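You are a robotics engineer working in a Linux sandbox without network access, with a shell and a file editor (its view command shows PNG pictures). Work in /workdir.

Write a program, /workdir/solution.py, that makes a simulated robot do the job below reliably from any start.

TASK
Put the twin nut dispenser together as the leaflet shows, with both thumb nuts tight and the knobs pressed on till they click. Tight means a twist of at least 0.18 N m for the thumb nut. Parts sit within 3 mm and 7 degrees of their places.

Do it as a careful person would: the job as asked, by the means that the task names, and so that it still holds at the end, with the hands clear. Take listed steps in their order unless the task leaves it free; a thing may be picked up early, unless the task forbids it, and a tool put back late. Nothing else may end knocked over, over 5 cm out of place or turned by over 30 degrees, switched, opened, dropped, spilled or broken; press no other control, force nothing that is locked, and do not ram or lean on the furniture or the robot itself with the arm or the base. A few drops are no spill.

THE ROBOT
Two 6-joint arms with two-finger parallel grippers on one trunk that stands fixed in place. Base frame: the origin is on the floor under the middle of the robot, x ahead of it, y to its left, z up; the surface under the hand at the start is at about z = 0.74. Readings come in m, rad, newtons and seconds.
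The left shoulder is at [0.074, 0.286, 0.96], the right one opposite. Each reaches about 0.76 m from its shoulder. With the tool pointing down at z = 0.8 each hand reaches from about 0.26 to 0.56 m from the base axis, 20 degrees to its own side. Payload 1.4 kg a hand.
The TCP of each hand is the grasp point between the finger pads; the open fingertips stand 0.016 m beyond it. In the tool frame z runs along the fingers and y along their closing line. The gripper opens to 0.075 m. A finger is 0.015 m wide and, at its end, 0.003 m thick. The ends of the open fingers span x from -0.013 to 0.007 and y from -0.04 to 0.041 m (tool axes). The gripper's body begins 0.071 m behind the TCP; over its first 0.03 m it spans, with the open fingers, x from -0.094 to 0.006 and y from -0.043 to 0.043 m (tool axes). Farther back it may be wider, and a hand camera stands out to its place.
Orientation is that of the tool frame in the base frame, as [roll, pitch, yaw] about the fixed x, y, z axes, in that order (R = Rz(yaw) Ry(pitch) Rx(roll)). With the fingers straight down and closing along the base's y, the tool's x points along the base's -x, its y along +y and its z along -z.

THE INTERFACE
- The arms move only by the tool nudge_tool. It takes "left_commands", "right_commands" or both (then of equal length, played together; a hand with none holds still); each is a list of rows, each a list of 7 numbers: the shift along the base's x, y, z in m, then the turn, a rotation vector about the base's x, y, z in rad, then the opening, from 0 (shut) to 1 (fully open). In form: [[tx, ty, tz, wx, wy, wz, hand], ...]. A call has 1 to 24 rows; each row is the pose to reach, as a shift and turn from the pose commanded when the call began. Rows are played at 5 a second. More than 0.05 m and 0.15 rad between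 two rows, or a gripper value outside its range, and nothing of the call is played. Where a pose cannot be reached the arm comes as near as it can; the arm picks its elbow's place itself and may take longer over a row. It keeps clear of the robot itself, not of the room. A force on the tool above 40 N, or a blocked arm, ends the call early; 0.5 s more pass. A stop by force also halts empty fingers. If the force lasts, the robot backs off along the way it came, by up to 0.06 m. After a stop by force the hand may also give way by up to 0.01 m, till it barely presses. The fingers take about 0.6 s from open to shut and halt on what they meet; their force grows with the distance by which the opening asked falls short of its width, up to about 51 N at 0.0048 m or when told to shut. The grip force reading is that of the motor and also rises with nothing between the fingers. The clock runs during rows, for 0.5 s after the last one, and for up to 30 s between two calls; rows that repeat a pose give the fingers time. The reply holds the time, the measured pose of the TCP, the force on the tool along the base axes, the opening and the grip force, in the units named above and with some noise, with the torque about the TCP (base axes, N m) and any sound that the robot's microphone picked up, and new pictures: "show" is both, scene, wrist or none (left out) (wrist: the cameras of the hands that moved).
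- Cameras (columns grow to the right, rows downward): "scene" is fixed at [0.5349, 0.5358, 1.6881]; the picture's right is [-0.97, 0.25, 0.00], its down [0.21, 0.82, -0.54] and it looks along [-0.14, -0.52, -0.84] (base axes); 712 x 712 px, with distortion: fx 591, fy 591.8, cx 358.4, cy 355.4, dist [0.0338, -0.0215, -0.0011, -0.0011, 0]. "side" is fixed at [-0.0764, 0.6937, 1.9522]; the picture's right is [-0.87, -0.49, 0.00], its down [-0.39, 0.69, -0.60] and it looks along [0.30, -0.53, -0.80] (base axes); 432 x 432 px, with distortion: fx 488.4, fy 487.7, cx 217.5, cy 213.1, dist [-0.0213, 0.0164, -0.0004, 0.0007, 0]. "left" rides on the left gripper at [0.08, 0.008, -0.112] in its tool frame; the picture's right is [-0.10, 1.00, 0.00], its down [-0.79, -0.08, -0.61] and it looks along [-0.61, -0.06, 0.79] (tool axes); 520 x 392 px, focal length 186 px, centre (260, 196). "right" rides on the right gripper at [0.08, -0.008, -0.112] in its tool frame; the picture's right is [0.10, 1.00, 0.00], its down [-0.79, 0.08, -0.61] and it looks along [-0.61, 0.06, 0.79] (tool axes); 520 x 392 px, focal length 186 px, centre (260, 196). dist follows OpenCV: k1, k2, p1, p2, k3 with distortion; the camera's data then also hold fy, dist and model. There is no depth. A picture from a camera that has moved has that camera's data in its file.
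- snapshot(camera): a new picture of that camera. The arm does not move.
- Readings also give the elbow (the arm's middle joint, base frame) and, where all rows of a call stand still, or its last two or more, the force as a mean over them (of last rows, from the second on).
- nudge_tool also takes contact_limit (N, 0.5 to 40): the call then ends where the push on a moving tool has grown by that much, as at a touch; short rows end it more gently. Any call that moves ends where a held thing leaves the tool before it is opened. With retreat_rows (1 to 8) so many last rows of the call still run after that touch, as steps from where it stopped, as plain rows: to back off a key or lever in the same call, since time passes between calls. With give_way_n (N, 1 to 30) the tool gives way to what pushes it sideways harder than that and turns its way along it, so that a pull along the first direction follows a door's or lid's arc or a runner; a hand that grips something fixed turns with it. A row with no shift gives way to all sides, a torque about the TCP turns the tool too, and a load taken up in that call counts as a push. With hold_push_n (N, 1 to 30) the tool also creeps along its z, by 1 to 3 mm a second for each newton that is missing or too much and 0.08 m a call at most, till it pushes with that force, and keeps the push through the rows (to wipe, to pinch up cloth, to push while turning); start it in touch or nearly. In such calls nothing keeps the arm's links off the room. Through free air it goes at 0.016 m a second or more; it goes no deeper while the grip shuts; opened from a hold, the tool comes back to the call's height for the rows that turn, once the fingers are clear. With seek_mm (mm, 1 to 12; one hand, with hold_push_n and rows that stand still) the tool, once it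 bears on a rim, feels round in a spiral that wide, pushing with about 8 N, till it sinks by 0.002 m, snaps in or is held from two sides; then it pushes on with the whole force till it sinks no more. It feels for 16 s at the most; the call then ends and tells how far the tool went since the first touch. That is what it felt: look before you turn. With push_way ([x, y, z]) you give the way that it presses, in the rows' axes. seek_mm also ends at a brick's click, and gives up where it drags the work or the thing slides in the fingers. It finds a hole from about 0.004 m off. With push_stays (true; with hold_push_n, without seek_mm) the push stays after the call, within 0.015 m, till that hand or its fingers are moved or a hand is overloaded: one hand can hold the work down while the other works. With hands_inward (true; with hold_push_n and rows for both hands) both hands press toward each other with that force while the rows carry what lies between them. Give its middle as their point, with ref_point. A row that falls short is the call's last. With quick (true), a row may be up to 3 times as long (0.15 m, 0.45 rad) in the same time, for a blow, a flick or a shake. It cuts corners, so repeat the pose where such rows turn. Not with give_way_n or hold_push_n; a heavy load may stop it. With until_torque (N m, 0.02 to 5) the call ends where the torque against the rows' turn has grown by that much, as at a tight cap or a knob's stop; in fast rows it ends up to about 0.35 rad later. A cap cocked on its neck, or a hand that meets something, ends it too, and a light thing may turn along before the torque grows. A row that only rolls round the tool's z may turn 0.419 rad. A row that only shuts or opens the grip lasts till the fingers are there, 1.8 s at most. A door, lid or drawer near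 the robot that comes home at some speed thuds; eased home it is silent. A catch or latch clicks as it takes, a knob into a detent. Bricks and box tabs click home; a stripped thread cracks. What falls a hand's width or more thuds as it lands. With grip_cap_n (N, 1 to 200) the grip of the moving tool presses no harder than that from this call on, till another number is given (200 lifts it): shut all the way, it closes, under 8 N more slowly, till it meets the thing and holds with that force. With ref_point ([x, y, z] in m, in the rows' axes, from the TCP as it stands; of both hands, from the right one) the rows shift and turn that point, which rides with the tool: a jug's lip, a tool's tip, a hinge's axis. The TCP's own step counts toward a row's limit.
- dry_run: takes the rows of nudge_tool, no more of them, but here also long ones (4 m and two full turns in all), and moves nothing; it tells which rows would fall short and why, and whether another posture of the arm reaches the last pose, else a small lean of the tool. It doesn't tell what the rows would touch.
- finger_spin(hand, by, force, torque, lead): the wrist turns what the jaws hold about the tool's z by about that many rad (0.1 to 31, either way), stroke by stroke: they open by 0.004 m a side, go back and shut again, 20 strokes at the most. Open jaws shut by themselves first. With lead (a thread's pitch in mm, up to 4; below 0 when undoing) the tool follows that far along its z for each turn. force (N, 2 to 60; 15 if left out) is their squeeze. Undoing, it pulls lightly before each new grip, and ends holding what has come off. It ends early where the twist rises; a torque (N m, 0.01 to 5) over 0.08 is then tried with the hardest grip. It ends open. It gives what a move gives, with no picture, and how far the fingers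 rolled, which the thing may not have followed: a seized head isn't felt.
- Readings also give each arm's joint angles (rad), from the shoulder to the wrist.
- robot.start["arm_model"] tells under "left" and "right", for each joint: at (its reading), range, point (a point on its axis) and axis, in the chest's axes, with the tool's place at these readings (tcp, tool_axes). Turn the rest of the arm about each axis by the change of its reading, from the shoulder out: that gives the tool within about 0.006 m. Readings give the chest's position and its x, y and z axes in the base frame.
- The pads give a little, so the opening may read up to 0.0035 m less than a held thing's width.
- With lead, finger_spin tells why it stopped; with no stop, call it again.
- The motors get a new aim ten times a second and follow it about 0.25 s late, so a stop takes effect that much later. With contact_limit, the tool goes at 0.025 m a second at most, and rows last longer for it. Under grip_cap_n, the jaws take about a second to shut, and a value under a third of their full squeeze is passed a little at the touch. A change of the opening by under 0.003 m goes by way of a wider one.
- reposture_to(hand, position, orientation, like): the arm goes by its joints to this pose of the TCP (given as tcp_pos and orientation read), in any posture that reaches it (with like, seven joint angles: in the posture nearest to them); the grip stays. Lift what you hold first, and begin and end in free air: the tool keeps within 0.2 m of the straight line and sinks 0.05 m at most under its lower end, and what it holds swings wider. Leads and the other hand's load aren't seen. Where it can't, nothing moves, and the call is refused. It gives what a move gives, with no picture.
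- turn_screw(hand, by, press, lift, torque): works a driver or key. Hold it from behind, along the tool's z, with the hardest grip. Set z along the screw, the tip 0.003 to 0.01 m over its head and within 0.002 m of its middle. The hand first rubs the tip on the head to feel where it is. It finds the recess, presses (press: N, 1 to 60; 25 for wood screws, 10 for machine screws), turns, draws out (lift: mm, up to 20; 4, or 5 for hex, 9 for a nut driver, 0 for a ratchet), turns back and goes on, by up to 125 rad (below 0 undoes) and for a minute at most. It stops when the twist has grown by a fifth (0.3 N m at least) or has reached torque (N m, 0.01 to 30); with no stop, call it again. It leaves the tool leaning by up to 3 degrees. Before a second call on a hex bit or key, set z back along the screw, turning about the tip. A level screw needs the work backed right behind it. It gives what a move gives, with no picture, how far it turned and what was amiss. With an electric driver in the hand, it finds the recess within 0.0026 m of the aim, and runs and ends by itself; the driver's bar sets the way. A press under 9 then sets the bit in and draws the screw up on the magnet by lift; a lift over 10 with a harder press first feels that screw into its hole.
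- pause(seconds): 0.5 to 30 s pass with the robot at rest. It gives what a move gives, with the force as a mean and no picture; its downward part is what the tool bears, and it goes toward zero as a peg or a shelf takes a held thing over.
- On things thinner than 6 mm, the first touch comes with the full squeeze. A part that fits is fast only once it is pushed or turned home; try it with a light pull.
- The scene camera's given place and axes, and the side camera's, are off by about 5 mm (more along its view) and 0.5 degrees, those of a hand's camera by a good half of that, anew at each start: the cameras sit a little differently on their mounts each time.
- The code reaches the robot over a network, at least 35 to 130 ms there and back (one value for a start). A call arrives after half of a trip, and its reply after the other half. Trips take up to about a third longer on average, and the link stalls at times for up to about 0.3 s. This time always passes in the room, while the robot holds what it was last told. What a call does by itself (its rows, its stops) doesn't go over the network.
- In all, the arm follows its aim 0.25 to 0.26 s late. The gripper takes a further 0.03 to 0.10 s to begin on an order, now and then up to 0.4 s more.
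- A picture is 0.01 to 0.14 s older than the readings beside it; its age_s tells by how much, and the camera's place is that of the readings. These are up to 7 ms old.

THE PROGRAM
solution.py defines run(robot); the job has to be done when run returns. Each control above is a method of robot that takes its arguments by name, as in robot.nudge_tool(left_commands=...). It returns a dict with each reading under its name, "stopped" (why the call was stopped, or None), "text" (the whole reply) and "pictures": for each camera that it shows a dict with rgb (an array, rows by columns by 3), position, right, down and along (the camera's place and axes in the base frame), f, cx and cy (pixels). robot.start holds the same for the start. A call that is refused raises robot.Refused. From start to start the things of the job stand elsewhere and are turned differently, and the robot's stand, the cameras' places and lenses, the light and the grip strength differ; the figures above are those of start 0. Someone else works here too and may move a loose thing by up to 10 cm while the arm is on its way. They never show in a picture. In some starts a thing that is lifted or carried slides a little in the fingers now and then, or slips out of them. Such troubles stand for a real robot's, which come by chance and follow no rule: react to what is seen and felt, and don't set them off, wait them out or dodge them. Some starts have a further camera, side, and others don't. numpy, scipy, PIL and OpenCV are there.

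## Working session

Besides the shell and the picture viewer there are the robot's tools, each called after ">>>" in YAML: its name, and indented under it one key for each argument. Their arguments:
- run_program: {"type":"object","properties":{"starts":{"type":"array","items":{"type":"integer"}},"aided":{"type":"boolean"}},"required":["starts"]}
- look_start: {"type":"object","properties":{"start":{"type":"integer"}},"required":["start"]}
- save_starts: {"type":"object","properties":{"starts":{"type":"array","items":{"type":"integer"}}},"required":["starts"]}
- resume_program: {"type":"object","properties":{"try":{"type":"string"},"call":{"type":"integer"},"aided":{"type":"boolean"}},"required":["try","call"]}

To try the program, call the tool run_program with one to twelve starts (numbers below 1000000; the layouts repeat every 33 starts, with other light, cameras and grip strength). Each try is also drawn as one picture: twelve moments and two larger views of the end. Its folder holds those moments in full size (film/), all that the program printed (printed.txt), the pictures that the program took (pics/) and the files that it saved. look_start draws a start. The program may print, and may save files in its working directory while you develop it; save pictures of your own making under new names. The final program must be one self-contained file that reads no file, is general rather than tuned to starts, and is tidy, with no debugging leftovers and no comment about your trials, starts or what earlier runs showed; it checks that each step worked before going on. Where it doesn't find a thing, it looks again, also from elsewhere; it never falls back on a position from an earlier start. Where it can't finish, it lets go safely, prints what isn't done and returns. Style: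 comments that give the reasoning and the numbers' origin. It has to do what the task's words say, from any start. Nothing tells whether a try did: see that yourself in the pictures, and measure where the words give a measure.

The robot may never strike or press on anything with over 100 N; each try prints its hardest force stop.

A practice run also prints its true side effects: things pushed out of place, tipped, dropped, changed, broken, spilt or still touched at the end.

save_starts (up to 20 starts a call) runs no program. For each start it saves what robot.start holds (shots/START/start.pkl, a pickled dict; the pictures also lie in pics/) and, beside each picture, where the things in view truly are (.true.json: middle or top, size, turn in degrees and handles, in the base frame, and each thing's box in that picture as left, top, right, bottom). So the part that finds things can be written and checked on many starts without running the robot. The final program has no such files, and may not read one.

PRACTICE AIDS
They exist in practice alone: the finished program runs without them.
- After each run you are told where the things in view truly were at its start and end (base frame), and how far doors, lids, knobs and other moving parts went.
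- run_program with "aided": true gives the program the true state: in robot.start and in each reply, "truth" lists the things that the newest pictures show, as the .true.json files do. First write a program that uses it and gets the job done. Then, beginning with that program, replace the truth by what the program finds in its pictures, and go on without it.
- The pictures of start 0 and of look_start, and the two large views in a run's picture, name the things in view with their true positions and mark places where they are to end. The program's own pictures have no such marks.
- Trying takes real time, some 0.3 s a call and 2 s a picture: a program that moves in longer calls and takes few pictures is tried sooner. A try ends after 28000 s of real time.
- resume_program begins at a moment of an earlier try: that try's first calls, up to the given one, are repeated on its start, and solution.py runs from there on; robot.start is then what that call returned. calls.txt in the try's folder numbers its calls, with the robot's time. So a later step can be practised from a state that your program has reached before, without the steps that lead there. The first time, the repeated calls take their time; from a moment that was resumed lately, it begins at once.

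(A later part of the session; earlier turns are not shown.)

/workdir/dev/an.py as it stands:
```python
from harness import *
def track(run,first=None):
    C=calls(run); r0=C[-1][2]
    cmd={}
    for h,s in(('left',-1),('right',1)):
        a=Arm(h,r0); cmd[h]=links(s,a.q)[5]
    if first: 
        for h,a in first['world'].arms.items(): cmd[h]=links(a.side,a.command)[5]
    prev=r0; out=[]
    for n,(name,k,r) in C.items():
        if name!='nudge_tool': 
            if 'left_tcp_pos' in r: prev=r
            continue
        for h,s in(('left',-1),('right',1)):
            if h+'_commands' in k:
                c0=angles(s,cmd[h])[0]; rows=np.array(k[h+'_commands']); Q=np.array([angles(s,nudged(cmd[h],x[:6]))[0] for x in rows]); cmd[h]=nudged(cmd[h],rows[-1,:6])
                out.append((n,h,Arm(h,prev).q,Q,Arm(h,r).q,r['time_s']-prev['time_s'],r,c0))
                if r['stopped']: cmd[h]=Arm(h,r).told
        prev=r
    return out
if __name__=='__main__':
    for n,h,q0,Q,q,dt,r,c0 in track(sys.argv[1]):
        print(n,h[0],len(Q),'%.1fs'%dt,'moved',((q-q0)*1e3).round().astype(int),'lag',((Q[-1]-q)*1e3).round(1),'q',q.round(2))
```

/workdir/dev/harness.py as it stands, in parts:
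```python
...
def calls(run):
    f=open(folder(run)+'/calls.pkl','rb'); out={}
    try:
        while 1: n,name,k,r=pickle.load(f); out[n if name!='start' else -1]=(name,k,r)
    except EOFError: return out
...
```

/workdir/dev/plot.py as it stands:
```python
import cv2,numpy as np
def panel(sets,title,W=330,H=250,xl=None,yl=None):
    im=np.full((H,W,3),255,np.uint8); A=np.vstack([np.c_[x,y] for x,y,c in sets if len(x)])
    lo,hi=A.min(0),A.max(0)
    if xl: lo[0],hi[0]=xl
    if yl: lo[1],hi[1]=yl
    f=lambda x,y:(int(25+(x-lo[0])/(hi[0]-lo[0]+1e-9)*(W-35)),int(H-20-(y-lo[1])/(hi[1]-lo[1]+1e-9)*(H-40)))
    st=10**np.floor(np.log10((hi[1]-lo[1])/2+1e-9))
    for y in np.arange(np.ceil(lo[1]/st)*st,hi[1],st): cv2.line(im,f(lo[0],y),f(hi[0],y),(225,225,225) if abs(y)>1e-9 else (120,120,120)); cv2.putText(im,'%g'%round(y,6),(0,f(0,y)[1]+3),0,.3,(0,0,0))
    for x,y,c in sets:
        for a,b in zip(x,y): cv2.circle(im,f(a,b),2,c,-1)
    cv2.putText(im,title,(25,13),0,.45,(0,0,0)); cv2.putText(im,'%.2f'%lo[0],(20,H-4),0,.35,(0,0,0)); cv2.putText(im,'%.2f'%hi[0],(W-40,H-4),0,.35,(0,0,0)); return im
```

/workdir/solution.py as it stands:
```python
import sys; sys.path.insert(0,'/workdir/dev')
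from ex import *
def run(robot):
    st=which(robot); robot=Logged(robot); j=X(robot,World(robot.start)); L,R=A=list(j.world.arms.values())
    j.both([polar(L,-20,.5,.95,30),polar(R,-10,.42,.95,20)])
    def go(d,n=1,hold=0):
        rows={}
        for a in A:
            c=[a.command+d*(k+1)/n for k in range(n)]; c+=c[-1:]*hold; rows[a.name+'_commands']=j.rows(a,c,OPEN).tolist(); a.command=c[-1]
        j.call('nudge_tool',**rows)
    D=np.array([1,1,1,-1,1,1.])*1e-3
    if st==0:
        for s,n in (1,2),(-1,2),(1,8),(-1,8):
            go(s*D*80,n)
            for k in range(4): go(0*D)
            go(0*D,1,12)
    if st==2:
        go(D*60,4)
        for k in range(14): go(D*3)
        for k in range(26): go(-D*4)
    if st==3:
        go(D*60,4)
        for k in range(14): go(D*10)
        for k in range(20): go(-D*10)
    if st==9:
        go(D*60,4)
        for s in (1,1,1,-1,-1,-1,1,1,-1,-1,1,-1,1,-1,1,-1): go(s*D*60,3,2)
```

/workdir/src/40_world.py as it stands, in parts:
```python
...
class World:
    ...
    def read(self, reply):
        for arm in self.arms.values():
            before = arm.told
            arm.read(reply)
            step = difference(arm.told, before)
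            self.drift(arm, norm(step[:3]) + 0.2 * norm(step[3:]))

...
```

View /workdir/start0/pics/000_scene.png

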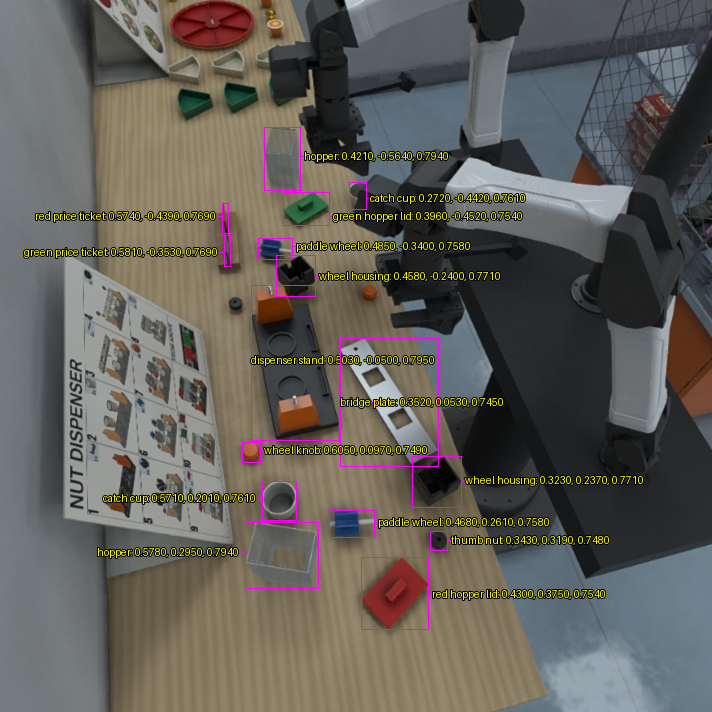

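```bash
cd /workdir; ls runs; ls runs/020* | head -40; cat dev/t_survey.py dev/t_plan.py dev/view.py dev/truth.py dev/mont.py dev/mk_layouts.py; nproc; free -m
```

```text
003_start19
004_start7
005_start7
006_start7
007_start6
008_start11
008_start6
009_start26
010_start24
011_start24
012_start24
013_start24
014_start24
015_start24
016_start24
017_start24
018_start24
018_start7
019_start6
020_start0
020_start10
020_start2
020_start24
020_start3
020_start9
021_start0
021_start2
021_start3
021_start9
runs/020_start0:
calls.pkl
calls.txt
ck_101.7_0.5138_0.2187_058.pkl
ck_133.1_0.4400_0.2182_079.pkl
ck_176.7_0.5089_0.2176_105.pkl
ck_20.6_0.2090_0.2715_005.pkl
ck_207.6_0.5065_0.2171_127.pkl
ck_241.7_0.2196_0.4519_148.pkl
ck_43.3_0.2254_0.5147_022.pkl
ck_75.3_0.5112_0.2195_040.pkl
film
film.png
looks.pkl
pics
printed.txt
solution.py
v000_left.jpg
v000_right.jpg
v000_scene.jpg
v001_left.jpg
v001_right.jpg
v002_left.jpg
v002_right.jpg
v003_left.jpg
v003_right.jpg
v004_left.jpg
v004_right.jpg
v005_left.jpg
v005_right.jpg
v007_right.jpg
v009_right.jpg
v011_right.jpg
v017_right.jpg
v023_right.jpg
v024_right.jpg
v026_right.jpg
v028_left.jpg
v032_left.jpg
v034_left.jpg
from harness import *
def audit(w,st):
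    TB=true_bodies(truth(st)); out=[]
    for b in w.bodies:
        e=[difference(b.pose(),U) for kk,U in TB if kk is b.kind]
        if not e: continue
        e=min(e,key=lambda x:norm(x[:3])); ye=abs(wrap(e[5],b.kind.period))/DEG if b.kind.period else 0
        if (norm(e[:3])>.02 and b.kind not in(NUT,KNOB)) or ye>4 or b.root().trust<.6: out.append('%s:%d/%d/t%d'%(b.kind.name[:7],norm(e[:3])*1e3,ye,b.root().trust*100))
    return out,[b.kind.name for b in w.missing()]
if __name__=='__main__':
  for run in sys.argv[1:]:
    C=calls(run); st=int(run.split('_')[1]); w=World(C[-1][2]); t0=time.time(); ims=[]
    for n in [-1,1,2,3,4,5]:
        r=unpack(C[n][2]); w.read(r)
        for c in ('scene','side','left','right'):
            if c in r.get('pictures',{}):
                B0=list(w.bodies); v,seen=w.absorb(c,r['pictures'][c],fingers=c in w.arms); gone=[b.kind.name for b in B0 if b not in w.bodies]; B0=list(w.bodies)
                if c in('scene','side') or n>0: w.discover(v,.55)
                new=['%s:%d'%(b.kind.name,b.trust*100) for b in w.bodies if b not in B0]
                if c!='scene' and (new or gone): print('   ',n,c,'new',new,'gone',gone)
                if n>0: ims.append(draw(v,w.bodies,1.1,txt=(n,c),sup=seen))
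    print(run,'%.1fs'%(time.time()-t0),*audit(w,st)); grid(ims,3)
from core import *
def seats(stand):
    for s in(-1,1): yield CUP,stand@at(s*48,0,16),.0075,s
    yield PLATE,stand@at(0,0,88),.024,0
    for s in(-1,1): yield NUT,stand@at(s*118,0,98),.014,s
    for s in(-1,1): yield HOUSING,stand@at(s*48,0,75),.023,s
    for s in(-1,1): yield WHEEL,stand@at(s*48,0,124.6),.031,s
    for s in(-1,1): yield KNOB,stand@at(s*48,-33,124.6)@hinge(0,np.pi/2),.012,s
    for s in(-1,1): yield HOPPER,stand@at(s*48,0,132),.006,s
    for s,k in((-1,RED_LID),(1,GREEN_LID)): yield k,stand@at(s*48,0,232),.008,s
    for s,k in((-1,RED_TICKET),(1,GREEN_TICKET)): yield k,stand@at(s*48,-57,16),.01,s
for st in map(int,sys.argv[1:]):
    w=World(load(st)); TB=true_bodies(truth(st))
    for k,T in TB: w.add(k,T,np.ones(6))
    stand=next(b for b in w.bodies if b.kind is STAND); done=[]; line=[]
    for k,T,entry,s in seats(stand.pose()):
        c=[b for b in w.bodies if b.kind is k and b not in done]
        if not c: b=w.add(k,planar(5,5,.74,0),np.ones(6))
        else: b=max(c,key=lambda b:-s*b.pose()[1,3])
        G=GRIPS[k]; best=(np.inf,); bp=bg=np.inf
        for a in w.arms.values():
            room=Room(w,a,[b],other_arm=False)
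            cp=grip_costs(room,k,b.pose(),[0*EZ,.035*EZ],G)[0] if c else np.zeros(len(G))
            cg=grip_costs(room,k,T,[0*EZ,(entry+.012)*T[:3,2]],G,True)[0]
            gc=np.array([g.cost for g in G]); t=cp+cg+gc; i=t.argmin(); bp=min(bp,(cp+gc).min()); bg=min(bg,(cg+gc).min())
            if t[i]<best[0]: best=(t[i],a.name[0],G[i].tilt)
        line.append(k.name[:3]+':'+('%s%d(%.1f)'%(best[1],best[2],best[0]) if best[0]<9 else 'RELAY(%.1f,%.1f)'%(bp,bg)))
        b.local=T; done.append(b)
    print(st,stand.pose()[:2,3].round(2),round(yaw_of(stand.pose())/DEG),*line)
import pickle,cv2,numpy as np,sys,glob
def log(run):
    d=glob.glob(f'/workdir/runs/{int(run):03d}_*')[0]
    return pickle.load(open(d+'/log.pkl','rb'))
def grid(ims,cols,f='/workdir/v/a.png'):
    h=max(i.shape[0] for i in ims); w=max(i.shape[1] for i in ims)
    ims=[np.pad(i,((0,h-i.shape[0]),(0,w-i.shape[1]),(0,0))) for i in ims]
    while len(ims)%cols: ims.append(ims[0]*0)
    cv2.imwrite(f,np.vstack([np.hstack(ims[i:i+cols]) for i in range(0,len(ims),cols)])[...,::-1])
def up(im,k,gam=1,txt=None):
    im=cv2.resize(im,None,fx=k,fy=k,interpolation=cv2.INTER_CUBIC)
    if gam!=1: im=(255*(im/255.)**gam).astype(np.uint8)
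    if txt is not None: cv2.putText(im,str(txt),(5,22),0,.7,(255,255,0),2)
    return im
def wrist(L,i):
    p=L[i][2]['pictures']; return p[[k for k in p if k in('left','right')][0]]
import json, glob, numpy as np
def truth(s):
    out=[]
    for f in glob.glob(f'/workdir/shots/{s}/pics/*.true.json'):
        for t in json.load(open(f))['things']:
            if not any(o['name']==t['name'] and o['centre']==t['centre'] for o in out): out.append(t)
    return out
if __name__=='__main__':
    from collections import defaultdict
    D=defaultdict(list)
    for s in range(33):
        T=truth(s)
        for t in T: D[t['name']].append((s,*t['centre'],t['yaw'],t['tilt'],*t['size']))
        print(s,len(T),end='; ')
    print()
    for n,v in D.items():
        v=np.array(v)
        print(n,len(v),'x',v[:,1].min(),v[:,1].max(),'y',v[:,2].min(),v[:,2].max(),'|y|min',abs(v[:,2]).min(),'z',v[:,3].min(),v[:,3].max(),'yaw',v[:,4].min(),v[:,4].max(),'tilt',set(v[:,5]),set(map(tuple,v[:,6:].tolist())))
    for n in ['dispenser stand','bridge plate','red price ticket','green price ticket','wheel housing','paddle wheel']:
        print(n,[(int(a[0]),a[1],a[2],a[4]) for a in D[n]])
import pickle, numpy as np, cv2, sys
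def load(s): return pickle.load(open(f'/workdir/shots/{s}/start.pkl','rb'))
if __name__=='__main__':
    for b in range(0,33,6):
        ims=[]
        for s in range(b,min(b+6,33)):
            im=load(s)['pictures']['scene']['rgb']
            im=cv2.resize(im,(640,640),interpolation=cv2.INTER_AREA).copy()
            cv2.putText(im,str(s),(10,30),0,1,(255,255,0),2)
            ims.append(im)
        while len(ims)<6: ims.append(ims[0]*0)
        m=np.vstack([np.hstack(ims[:3]),np.hstack(ims[3:])])
        cv2.imwrite(f'/workdir/v/m{b}.png',m[...,::-1])
    for s in range(33):
        d=load(s); p=d['pictures']
        print(s,list(p),p['scene']['rgb'].shape,p['scene']['position'],p['scene']['f'],p['left']['rgb'].shape,p['left']['f'],d['left_tcp_pos'],d['right_tcp_pos'],d['chest position'])
from t_survey import *
out={}
for st in map(int,sys.argv[2:]):
    d=load(st); w=World(d)
    for c in('scene','side','left','right'):
        if c in d['pictures']:
            v,_=w.absorb(c,d['pictures'][c],fingers=c in w.arms); w.discover(v,.55)
    TB=true_bodies(truth(st)); print(st,*audit(w,st))
    L=[(k.name,T) for k,T in TB]; S=next(T for k,T in TB if k is STAND); e=S[:3,3]-w.stand.pose()[:3,3] if w.stand.trust else np.zeros(3)
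    for b in w.bodies:
        if b.kind in(NUT,KNOB,LEAFLET) and b.trust>.6 and all(norm(T[:3,3]-b.pose()[:3,3])>.04 for k,T in TB if k is b.kind): L.append((b.kind.name,shifted(b.pose(),e)))
    out[st]=L
pickle.dump(out,open(sys.argv[1],'wb'))
2
               total        used        free      shared  buff/cache   available
Mem:            3984         313        3678          13         213        3671
Swap:              0           0           0
```

```bash
cd /workdir/dev; cat lag3.py lag2.py; cat > /tmp/l.py <<'E'
import sys; sys.path.insert(0,'/workdir/dev')
from harness import *
for run in '021_2','021_3':
    C=calls(run); print(run)
    w=World(C[-1][2]); q0=None
    for n in sorted(C)[1:]:
        w.read(C[n][2]); q=np.r_[w.arms['left'].q,w.arms['right'].q]
        if q0 is not None: print(n,((q-q0)*1e3*np.tile([1,1,1,-1,1,1],2)).round(1))
        q0=q
E
python /tmp/l.py
```

```text
from an import *
from plot import panel
ims=[]
for run in ('21_0','21_2','21_3','21_9'):
    T=track(run)[2:]
    for j in range(6):
        sets=[]
        for h,c in(('left',(255,0,0)),('right',(0,0,255))):
            v=np.array([(r['time_s'],(Q[-1,j]-q[j])*1e3) for n,hh,q0,Q,q,dt,r,c0 in T if hh==h]); sets.append((*v.T,c))
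        ims.append(panel(sets,f'{run} j{j}',290,270,yl=(-40,40)))
grid(ims,6)
from an import *
run,a,b=sys.argv[1],int(sys.argv[2]),int(sys.argv[3])
for n,h,q0,Q,q,dt,r,c0 in track(run):
    if a<=n<=b: print('%3d %s %2d'%(n,h[0],len(Q)),' | '.join('%4.0f %4.0f >%4.0f'%((Q[-1,j]-c0[j])*1e3,(q[j]-q0[j])*1e3,(Q[-1,j]-q[j])*1e3) for j in range(6)))
021_2
2 [60.9 60.7 23.3 59.7 46.2 59.8 59.  64.6 24.5 57.9 34.9 37.1]
3 [0.8 2.2 5.2 7.  5.7 5.2 0.2 1.4 3.6 4.8 3.7 2.1]
4 [3.  7.6 3.5 3.8 3.  2.9 1.9 3.5 2.3 5.8 0.6 1.8]
5 [ 0.7 -0.8  2.8  2.9  1.3  2.3  2.5  0.7  4.6  2.   4.6  2.5]
6 [3.4 8.6 0.4 0.8 1.  3.3 2.7 0.2 5.3 5.4 1.2 0.7]
7 [ 3.7  2.9 -1.5  0.   4.5  5.1  7.9 13.3  0.4  1.7  9.6 13.5]
8 [ 1.9 -1.5  7.4  7.9 -1.   1.7  0.   0.1  0.3  0.4  0.   0. ]
9 [ 2.   5.6 -0.5 -1.2  2.9  2.9  2.1  3.5  0.4  0.7  1.4  2.1]
10 [ 5.9  5.6 -0.2  1.8  7.   4.6  4.   0.6  1.2  1.4  1.4  4.8]
11 [ 2.5 -0.2  7.5  3.9  3.9  2.4  0.2  1.3  9.5  4.7  1.7  0.3]
12 [2.3 1.1 8.6 9.6 1.  2.1 4.5 2.3 3.2 4.1 1.8 6.3]
13 [ 3.7  6.6 -0.6 -0.5  4.5  4.5  0.8 -0.2  5.3  3.   2.1  0.8]
14 [0.5 0.6 2.3 2.8 0.2 0.4 2.2 3.5 2.  5.2 2.6 2.2]
15 [ 7.5  1.2  1.9  2.4  7.   4.1  8.6  4.5  1.3  1.4 13.3  5.5]
16 [ 0.1  7.8 -0.7 -0.3  2.2  2.2  0.9  2.4  2.7  2.7  2.6  2.9]
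17 [-0.2 -0.1  2.1  2.1 -0.6  0.7  0.   0.3  0.8  1.1  0.   0. ]
18 [-1.5 -1.1  1.4  0.3  0.2  0.5 -3.8 -0.3  0.8  0.9 -2.7 -2.7]
19 [-2.2  0.3 -1.  -0.5 -1.1 -0.2 -1.2 -0.  -0.7 -4.8 -0.1  0.8]
20 [-2.3 -0.4  0.3  0.2 -2.5 -1.2 -1.  -0.6  0.5 -5.  -0.7 -0.9]
21 [-0.3  0.7 -2.4 -4.7  0.   0.8 -0.6  0.4 -1.1 -0.6 -0.2 -0.6]
22 [-2.3 -0.4 -0.7 -3.  -0.3 -0.1 -5.8 -0.1 -1.6 -1.6 -1.7  1.2]
23 [-4.5 -0.3  0.5 -1.3 -3.4 -6.7 -2.4  0.2 -2.6 -4.  -1.3 -4.2]
24 [-5.3 -0.4 -3.3 -3.  -7.2 -4.8 -7.9 -0.6 -0.3 -2.9 -8.8 -5.7]
25 [ -1.1   0.6 -13.5  -9.6  -2.7  -2.1  -1.3  -0.5  -3.6  -4.    1.1  -3.1]
26 [ -4.9  -1.1  -0.4  -2.1  -4.2  -4.4  -4.8   0.7 -11.4  -7.1  -6.1  -4.8]
27 [-4.3 -1.3  1.4  0.5 -4.3 -4.8 -6.7 -1.7  1.7 -0.4 -5.8 -6.5]
28 [ -2.5   0.1  -8.2  -7.9  -1.5  -3.2  -1.1  -0.5 -12.3  -9.6  -1.4  -2.1]
29 [-5.2  0.3 -3.2 -3.4 -6.4 -2.9 -5.   1.5 -8.6 -8.6 -5.4 -4.8]
30 [-4.7 -0.6 -4.5 -2.8 -3.9 -4.3 -4.4 -0.8  0.4 -0.1 -1.7 -6.1]
31 [-1.8 -0.9 -7.1 -9.9 -0.9 -1.6 -2.3 -7.5 -0.9 -1.2 -3.3 -2.3]
32 [ -6.2 -10.6  -2.7  -1.8  -5.9  -7.7  -5.   -1.7  -1.2  -0.7  -1.3  -4.9]
33 [-0.8  0.4 -4.9 -2.5 -0.3 -0.8 -3.1 -8.6  0.3 -0.9 -6.9 -4. ]
34 [ -8.1   0.3  -6.1  -7.2 -11.8  -5.4  -1.3  -0.3  -3.   -5.3  -0.1  -0.2]
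35 [ -1.9  -6.3  -5.9  -3.1  -1.3  -3.7 -10.1  -4.3  -5.5  -3.2 -13.2  -4.9]
36 [ -4.3  -6.   -2.7  -3.6  -2.2  -4.8  -3.3  -0.8 -11.7  -9.3  -3.4  -5.1]
37 [-8.4 -4.4  1.6  1.6 -9.5 -4.9 -3.6 -8.1 -2.8 -3.7 -3.3 -1.6]
38 [-0.8 -5.1 -2.7 -4.7 -4.1 -4.4 -3.8  1.5 -4.  -4.4 -3.8 -5.5]
39 [ -4.7  -1.5  -0.4  -3.9  -2.2  -4.2  -3.8 -11.   -1.7  -3.7  -3.4  -1.8]
40 [ -5.  -11.8  -4.5  -3.1  -6.   -2.8  -3.8  -0.   -1.   -3.   -3.2  -3.6]
41 [ -2.8  -1.4  -9.   -5.4  -2.2  -4.3  -1.2 -12.1  -2.1  -2.2  -1.5  -5. ]
42 [-5.5 -3.2 -1.  -2.2 -3.6 -4.9 -5.1  0.7 -6.7 -4.  -3.  -2.9]
021_3
2 [53.4 43.4 59.4 66.5 38.8 25.4 52.1 67.3 20.5 54.7 30.  32.6]
3 [10.1 11.4  5.9 13.2 13.7 17.1 10.1  6.1 11.8 15.8 15.6 11.6]
4 [11.  13.4  9.5  9.2  6.9  7.5  9.4 13.8  0.4  4.5  7.7  7.2]
5 [ 9.6 14.2  4.   7.7 11.7 15.3  8.3  5.  22.9 15.6 10.7 12.1]
6 [14.8  5.4 17.3 14.4 12.2  8.3 12.6  7.  15.7 15.2 12.4 10.4]
7 [ 5.8 11.5  5.6  8.3  5.2  6.5  4.7 12.7  1.3  2.1  6.3  4.9]
8 [12.1  7.9  8.   9.8 14.1 12.3 11.9  9.1 14.3 14.4 12.3 11.8]
9 [ 8.8  6.8 18.8 12.   7.1 10.6 10.2 10.6  5.6  4.6  8.9  8.4]
10 [ 7.1  7.3 12.6 13.7  8.   4.2 10.4  7.2 15.4 13.4 10.1 12.4]
11 [ 8.7 19.6  4.1  9.  11.6 15.3 13.5 14.5  7.  12.1  9.7 11.6]
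12 [13.  10.5  7.4  9.9  8.5  8.8  7.4 11.6  1.6  4.9  8.4 10.6]
13 [11.4  4.6 22.  16.6 13.4  9.4  9.6 15.2  6.3  8.3 10.2 13.9]
14 [8.3 8.3 6.4 7.6 8.5 6.4 8.8 8.6 7.4 5.7 5.9 2.2]
15 [11.   4.1 21.4 10.9 10.4 15.1 12.1  7.1 14.1 13.  18.3 16.5]
16 [ 9.5 15.6  2.   9.8  9.3  9.6  7.6  9.8 11.3 11.7  5.2  9. ]
17 [-4.4 -1.4  2.1  2.3  2.5  0.5 -1.5  0.  -0.3 -0.4  1.7 -1.4]
18 [-3.3 -0.6  0.6  0.6 -2.4 -1.3 -3.3  0.3 -1.  -0.8  0.1  0.7]
19 [-13.3   1.4 -15.8 -13.8 -10.1  -8.1  -6.1   0.8  -2.9  -7.4  -3.2  -1. ]
20 [ -7.9  -1.5  -8.5  -5.5  -8.   -9.7 -14.   -1.7  -1.6  -4.1 -12.4 -16.1]
21 [ -9.5  -1.8 -15.8 -13.8  -6.2  -7.3 -12.   -3.9 -12.4 -12.4 -13.2 -14.2]
22 [-12.2  -0.6  -0.9  -5.6 -13.5  -9.5  -4.  -10.3 -13.3  -8.9  -5.1  -6.5]
23 [ -8.8  -4.6 -10.6 -12.1  -8.9  -8.5 -11.8  -2.9 -19.7 -17.7 -10.8  -2. ]
24 [-13.  -23.   -2.7  -2.6 -12.1 -16.2  -9.2 -18.6  -1.4  -5.4  -7.9 -13.5]
25 [ -8.9  -0.4  -9.7  -8.3 -10.3  -8.4 -10.2  -4.5 -11.9 -10.  -11.5 -10.3]
26 [ -7.8 -14.3 -10.5 -13.5  -6.2  -8.7  -9.8 -19.1  -1.   -6.1  -9.7 -10. ]
27 [-11.6 -18.  -10.7 -10.8 -11.1  -9.6  -8.9  -5.8  -8.7  -9.6  -8.6 -12.8]
28 [-12.2  -3.8  -2.6  -6.4 -14.2 -14.  -11.9 -13.9  -5.2  -4.5  -9.4 -11. ]
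29 [ -5.1  -5.4 -26.2 -20.9  -6.3  -5.1 -12.3  -1.9 -24.6 -21.5 -16.5 -11.1]
30 [ -8.8 -18.6   2.8   2.2  -8.4  -8.6  -6.9 -14.6  -3.1  -4.8  -4.7  -9.9]
31 [-12.7  -5.  -14.8 -14.7 -11.9  -8.9 -13.9  -7.9  -6.7  -4.2 -15.9 -12.6]
32 [ -8.  -13.   -4.5 -10.5 -11.3 -11.9  -8.8  -8.4 -12.3  -8.  -11.3  -6.7]
33 [ -8.2  -2.3 -28.9 -18.7  -6.1  -7.6  -5.9  -9.  -13.3 -15.   -2.5  -9.6]
34 [-11.3 -14.3  -1.9  -8.8  -7.9  -8.4 -11.6 -12.  -10.1 -10.6  -9.2  -8.3]
35 [-10.   -3.1 -21.  -14.6 -12.2 -14.4 -12.5 -14.7  -5.   -7.3 -14.2 -11. ]
36 [-11.  -18.9  -3.5  -5.2  -9.   -8.  -10.3  -6.7 -12.1 -13.7 -10.4  -9.8]
```

```bash
cd /workdir/runs; for r in 016_start24 017_start24 018_start24; do echo "=== $r"; cat $r/solution.py; tail -45 $r/printed.txt | cut -c1-190; done
```

```text
=== 016_start24
import sys; sys.path.insert(0,'/workdir/dev')
from ex import *
def run(robot):
    j=begin(robot,24); S=j.stand; w=j.world; arm=j.arm; b=j.nut; g,y0,y1=j.y; y1=y0-180*DEG
    pose=lambda y:b.pose()@hinge(2,y)@g.T
    j.fingers(arm,0,grip_cap_n=30)
    for i in range(12):
        b.local[2,3]=max(.098,.102-i*.0005)
        Q=arm.solve(np.array([pose(y) for y in np.linspace(y0,y1,24)[1:]]))[0]
        r=j.play(arm,j.led(arm,Q),until_torque=.3); state(j,arm,'turned'); print((difference(arm.pose(),pose(y1))*U).round(1))
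        if r['stopped']: print(r['text']); break
        Q=arm.solve(np.array([pose(y) for y in np.linspace(y1,y0,11)[1:]]))[0]; c=j.led(arm,Q)
        j.play(arm,[arm.command,*c,c[-1],c[-1]],[g.opening]*12+[0],quick=True); state(j,arm,'back'); print((difference(arm.pose(),pose(y0))*U).round(1))
    j.call('pause',seconds=1); state(j,arm); j.look('left'); print(tr(j,b))
    checkpoint(j,'nut seated')
   102 back t 252.1 F [2.2, -1.1, -0.4] M [-0.13, -0.2, -0.02] w 0.0235 g 27.0 lag [  3 -28   5  14  -7   7]
[-1.9  0.2  0.3  0.1  0.2  0.3]
   103 turned t 257.4 F [6.7, -3.9, 0.5] M [0.04, -0.1, 0.08] w 0.0235 g 26.6 lag [  2 -31  12   7  -6 -48]
[-0.  -2.1  0.6 -0.3 -0.3  1.7]
   104 back t 261.8 F [5.5, -2.5, -0.7] M [-0.01, -0.08, -0.08] w 0.0235 g 27.7 lag [  4 -32   6  16  -9   7]
[-1.3  0.8 -1.4  0.3  0.2  0.3]
   105 turned t 267.3 F [4.8, -2.4, -0.5] M [-0.03, -0.28, 0.04] w 0.0235 g 28.1 lag [  1 -26  -6  20  -7 -33]
[ 0.  -2.  -1.3 -0.2 -0.5  0.8]
   106 back t 271.5 F [5.0, -1.0, 0.0] M [-0.07, -0.14, -0.05] w 0.0234 g 27.3 lag [  3 -30  10  11  -9   6]
[-1.6  0.4  0.4  0.3  0.2  0.3]
   107 turned t 276.9 F [2.4, -3.3, 0.3] M [-0.03, -0.3, 0.05] w 0.0234 g 27.5 lag [  2 -29   8   9  -4 -43]
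[-0.2 -2.1  0.4 -0.4 -0.3  1.4]
   108 back t 281.2 F [4.6, -0.7, -0.1] M [-0.07, -0.14, -0.06] w 0.0234 g 26.9 lag [  4 -35  18   3  -8   9]
[-1.8  0.7  0.2  0.3  0.5  0.2]
   109 turned t 286.6 F [2.9, -2.7, 0.1] M [-0.04, -0.29, 0.07] w 0.0234 g 27.0 lag [  2 -30   9   9  -5 -47]
[-0.2 -2.2  0.3 -0.3 -0.3  1.6]
   110 back t 291.0 F [4.4, -1.3, 0.7] M [-0.02, -0.18, -0.06] w 0.0235 g 27.3 lag [  3 -33  11   9  -8   6]
[-2.   0.4 -0.3  0.3  0.4  0.3]
  STOP 111 stopped in row 18 (left hand): the torque grew by the amount asked; the commanded pose is now the measured one
   111 turned t 295.8 F [-1.1, 2.4, -1.1] M [-0.09, 0.1, -0.28] w 0.0234 g 27.6 lag [-2 -4 -6 -2  3 -1]
[-0.2 -1.8 -0.9 -0.2 -0.5 60. ]
time_s: 295.8
left_tcp_pos: [0.5116, 0.0941, 0.8591]
left_orientation: [-3.136, 0.159, 2.599]
left_wrist_force: [-1.1, 2.4, -1.1]
left_moment: [-0.09, 0.1, -0.28]
left_width: 0.0234
left_grasp_force: 27.6
left_joint angles: [0.429, 1.058, 0.0, 0.7, 1.227, 1.548, -0.112]
left_elbow: [0.287, 0.196, 1.09]
right_tcp_pos: [0.2203, -0.413, 1.0558]
right_orientation: [3.14, 0.244, 2.632]
right_wrist_force: [-0.3, -0.2, 0.7]
right_moment: [-0.03, 0.02, -0.01]
right_width: 0.075
right_grasp_force: 0.0
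right_joint angles: [-0.614, -0.293, 0.0, 1.752, 1.438, 1.543, -0.101]
right_elbow: [0.014, -0.268, 1.2131]
left joints allow a turn about the tool's z of: [1.92, -2.094]
chest position: [0.0001, 0.0001, 0.9602]
chest axes: [[1.0, 0.0, 0.0], [0.0, 1.0, 0.0], [0.0, 0.0, 1.0]]
stopped in row 18 (left hand): the torque grew by the amount asked; the commanded pose is now the measured one
   112  t 297.4 F [-1.6, 1.1, 0.2] M [-0.09, 0.13, -0.2] w 0.0234 g 27.0 lag [ -2  -4  -6  -2   2 -10]
([0.512, 0.101, 0.846], -6.0, 0)
== checkpoint nut seated call 112 t 297.4
=== 017_start24
import sys; sys.path.insert(0,'/workdir/dev')
from ex import *
def run(robot):
    print(time.strftime('%X'))
    j=begin(robot,24); S=j.stand; w=j.world; arm=j.arm; b=j.nut
    arm.command=arm.q.copy(); q0=arm.q.copy()
    for i in range(14):
        if i==9: j.fingers(arm,0,grip_cap_n=200)
        c=arm.command-np.r_[0,0,0,0,0,.05 if i<6 else .1]
        r=j.play(arm,[c,c,c],show='left' and ('wrist' if i in(5,8,13) else 'none'))
        print(i,'cmd %.0f q %.0f'%((c-q0)[5]*1e3,(arm.q-q0)[5]*1e3),r['left_moment'],r['left_width'],r['left_grasp_force'],'wall %.1f'%r['wall'],tr(j,b) if i in (5,8,13) else '')
    print(time.strftime('%X'))
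17:31:54
restore /workdir/runs/016_start24/ck_297.4_0.5116_0.2203_112.pkl 297.4_0.5114_0.2204
0 cmd -50 q -2 [-0.1, -0.16, 0.1] 0.0234 27.3 wall 3.0 
1 cmd -100 q -21 [-0.04, 0.0, 0.4] 0.0234 27.2 wall 3.3 
2 cmd -150 q -62 [0.04, -0.21, 0.41] 0.0235 28.4 wall 3.5 
3 cmd -200 q -109 [-0.03, 0.08, 0.48] 0.0235 27.3 wall 4.8 
4 cmd -250 q -153 [0.08, -0.09, 0.49] 0.0235 27.3 wall 3.8 
5 cmd -300 q -199 [-0.01, -0.04, 0.48] 0.0236 27.3 wall 3.9 ([0.512, 0.101, 0.846], -16.0, 0)
6 cmd -400 q -291 [-0.04, 0.17, 0.54] 0.0241 30.5 wall 2.8 
7 cmd -500 q -388 [0.06, -0.19, 0.52] 0.0245 34.0 wall 3.0 
8 cmd -600 q -507 [0.09, -0.23, 0.34] 0.0249 28.9 wall 4.9 ([0.512, 0.101, 0.846], -18.0, 0)
9 cmd -700 q -575 [0.16, -0.31, 0.66] 0.0247 55.2 wall 2.6 
10 cmd -800 q -658 [0.1, -0.22, 0.68] 0.0247 54.7 wall 2.6 
11 cmd -900 q -753 [0.19, -0.26, 0.81] 0.0247 54.2 wall 3.2 
12 cmd -1000 q -860 [0.2, -0.2, 0.69] 0.0247 54.7 wall 2.8 
13 cmd -1100 q -987 [0.06, -0.12, 0.43] 0.0244 53.1 wall 4.2 ([0.514, 0.101, 0.846], -33.0, 1)
17:32:46
=== 018_start24
import time
def run(robot):
    print('begin',time.strftime('%X'))
    for i in range(2):
        t=time.time(); robot.pause(seconds=5); print('pause',round(time.time()-t,1))
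    t=time.time(); robot.nudge_tool(left_commands=[[0,0,.002*i,0,0,0,1] for i in range(23)],show='none'); print('move',round(time.time()-t,1))
    for c in 'left','scene':
        t=time.time(); robot.snapshot(camera=c); print(c,round(time.time()-t,1))
    print('end',time.strftime('%X'))
begin 17:36:36
pause 5.4
pause 8.3
move 7.1
left 1.9
scene 1.9
end 17:37:01
```

```bash
cd /workdir/runs; for r in 013_start24 014_start24; do echo "=== $r"; cat $r/solution.py; tail -32 $r/printed.txt | cut -c1-190; done
```

```text
=== 013_start24
import sys; sys.path.insert(0,'/workdir/dev')
from ex import *
def run(robot):
    j=begin(robot,24); S=j.stand; w=j.world
    b=j.of(NUT)[0]; seat=Seat(S,at(-118,0,98),12); arm,g=fetch(j,b,seat,force=30); checkpoint(j,'nut over')
    j.look('scene')
    lower(j,.009); state(j,arm); lower(j,.005); state(j,arm); checkpoint(j,'nut pressed')
    base=seat.local.copy()
    for i in range(1,4):
        h=j.offset(arm,seat)[2]; seat.local=base@hinge(2,-i*20*DEG); lower(j,h-.002,speed=.6); state(j,arm)
    print(j.reply['text'])
    checkpoint(j,'nut turned')
   60  t 143.0 F [2.1, -0.5, 6.1] M [-0.01, 0.11, 0.0] w 0.0233 g 27.3 lag [  5   8  21 -26  13 -13]
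== checkpoint nut pressed call 60 t 143.0
   force [-4.7, 1.5, 0.9]
   61  thumb nut off [-0.6  2.9 10.7  0.8  0.7  0.3]  est-true [ 1.9  2.7 -0.3] tilt 3
   61  t 145.5 F [-4.7, 1.5, 0.9] M [0.03, -0.03, 0.05] w 0.0233 g 27.5 lag [ -8  27 -15  21 -14 -13]
   force [-4.8, 0.1, 0.0]
   62  thumb nut off [ 0.1  3.6  7.5  0.5  0.3 -0.3]  est-true [ 3.4  1.6 -0.5] tilt 2
   62  t 148.0 F [-4.8, 0.1, 0.0] M [0.02, -0.08, 0.03] w 0.0233 g 27.2 lag [-12  24 -18  31  -6 -10]
   force [-5.2, 0.5, -1.2]
   63  thumb nut off [0.  3.9 6.1 0.5 0.1 0.2]  est-true [ 3.8 -0.5  0.1] tilt 0
   63  t 150.5 F [-5.2, 0.5, -1.2] M [-0.04, 0.18, 0.04] w 0.0232 g 27.1 lag [ -6  26 -19  28  -2 -17]
time_s: 150.5
left_tcp_pos: [0.5129, 0.096, 0.8691]
left_orientation: [3.062, 0.487, 1.506]
left_wrist_force: [-5.2, 0.5, -1.2]
left_moment: [-0.04, 0.18, 0.04]
left_width: 0.0232
left_grasp_force: 27.1
left_joint angles: [0.356, 0.778, 0.0, 1.19, 0.937, 1.133, -1.206]
left_elbow: [0.2521, 0.228, 1.148]
right_tcp_pos: [0.2222, -0.414, 1.0558]
right_orientation: [-3.141, 0.25, 2.63]
right_wrist_force: [1.8, 0.0, 1.0]
right_moment: [-0.05, -0.03, -0.01]
right_width: 0.075
right_grasp_force: 0.0
right_joint angles: [-0.613, -0.288, 0.0, 1.749, 1.435, 1.546, -0.098]
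right_elbow: [0.015, -0.2681, 1.2129]
left joints allow a turn about the tool's z of: [0.698, -3.316]
chest position: [0.0001, 0.0001, 0.9602]
chest axes: [[1.0, 0.0, 0.0], [0.0, 1.0, 0.0], [0.0, 0.0, 1.0]]
== checkpoint nut turned call 63 t 150.5
=== 014_start24
import sys; sys.path.insert(0,'/workdir/dev')
from ex import *
def run(robot):
    j=begin(robot,24); S=j.stand; w=j.world; arm=j.arm; b=j.nut=arm.held; j.seat=None
    j.fingers(arm,.05,show='wrist'); arm.held=None; b.parent,b.local=S,at(-118,0,104); w.belief.forget(b,spread(.3,.5)); j.look(arm.name); print(tr(j,b))
    P=b.pose(); v,g,y0,y1=sweep(j,arm,P,GRIPS[NUT]); print('sweep',g.tilt,y0/DEG,y1/DEG)
    pose=lambda y:b.pose()@hinge(2,y)@g.T
    j.line(arm,shifted(arm.pose(),.03*EZ)); j.travel(arm,shifted(pose(y0),.03*EZ),g.opening,show='wrist'); j.look(arm.name); j.reach(arm,pose(y0))
    for i in range(3):
        j.fingers(arm,0,grip_cap_n=30); state(j,arm,'shut')
        ys=np.linspace(y0,y1,13)
        j.follow(arm,arm.solve(np.array([pose(y) for y in ys[1:]]))[0],1.3,hold=0,until_torque=.3,show='wrist'); state(j,arm,'turned'); print(tr(j,b),(difference(arm.pose(),pose(y1))*U).round(1))
        j.fingers(arm,g.opening); state(j,arm,'open')
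        j.follow(arm,arm.solve(np.array([pose(y) for y in ys[::-1][1:]]))[0],2.5,hold=1,quick=True,show='wrist'); state(j,arm,'back'); print(tr(j,b),(difference(arm.pose(),pose(y0))*U).round(1))
        j.look(arm.name)
    j.y=g,y0,y1
    checkpoint(j,'nut turned')
restore /workdir/runs/013_start24/ck_150.5_0.5129_0.2222_063.pkl 150.5_0.5126_0.2223
([0.513, 0.101, 0.852], 22.0, 0)
sweep 6 -270.0 -479.99999999999994
   70 shut t 166.6 F [3.1, -1.3, 0.6] M [0.03, -0.05, -0.04] w 0.0234 g 27.5 lag [  0 -31  19  -3  -6   2]
   73 turned t 173.9 F [5.8, -2.2, 0.6] M [-0.19, -0.17, 0.04] w 0.0234 g 27.3 lag [  0 -30  15  23   8 -33]
([0.513, 0.101, 0.851], 173.0, 0) [-0.7 -0.4 -0.5 -1.   0.6  1.4]
   74 open t 174.9 F [5.0, -3.2, 0.7] M [-0.03, -0.02, 0.02] w 0.0454 g 0.1 lag [  1 -28  12   7   7 -11]
   77 back t 180.2 F [6.4, -2.0, 0.2] M [0.03, -0.01, -0.03] w 0.0454 g 0.0 lag [  4 -33  12   2  -7  21]
([0.513, 0.101, 0.851], 173.0, 0) [-5.4  1.9 -2.8  0.5  1.3 -0.5]
   78 shut t 182.3 F [6.0, -3.0, -0.4] M [0.0, 0.0, -0.06] w 0.0249 g 26.5 lag [  5 -30   5  22 -10   4]
   81 turned t 190.1 F [7.0, -2.9, 0.2] M [-0.09, -0.15, 0.03] w 0.0248 g 26.3 lag [ -2 -37   4  29   3 -31]
([0.512, 0.101, 0.851], -37.0, 0) [-1.  -0.2 -3.9 -0.5  0.6  1.1]
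   82 open t 191.1 F [4.2, -1.1, -0.5] M [-0.07, 0.02, 0.07] w 0.0458 g 0.0 lag [ -2 -31   4   7   5 -12]
   85 back t 196.2 F [5.2, -2.3, -0.5] M [0.03, -0.03, -0.06] w 0.0458 g 0.1 lag [  0 -34  17  -2  -7  19]
([0.512, 0.101, 0.851], -38.0, 0) [-1.8  2.6  2.2  0.2  0.6 -0.2]
   86 shut t 198.1 F [0.0, -1.5, 0.8] M [-0.03, -0.01, -0.03] w 0.0247 g 27.6 lag [ -1 -29   1  14  -9   6]
   89 turned t 205.5 F [6.6, -2.9, -1.0] M [-0.04, 0.03, 0.06] w 0.0246 g 26.6 lag [ -1 -29   0  30   3 -25]
([0.512, 0.101, 0.85], 115.0, 0) [-1.  -1.   0.1 -0.8  0.2  1. ]
   90 open t 206.5 F [3.7, -2.0, -0.2] M [0.01, -0.03, 0.01] w 0.0456 g 0.0 lag [ -1 -29  -1  14   2 -10]
   93 back t 211.5 F [5.2, -1.4, -0.6] M [0.04, -0.01, -0.04] w 0.0456 g 0.1 lag [ -2 -34  20  -5 -10  17]
([0.512, 0.101, 0.85], 114.0, 0) [-1.3  2.1  1.7  0.4  0.5 -0.2]
== checkpoint nut turned call 93 t 211.5
```

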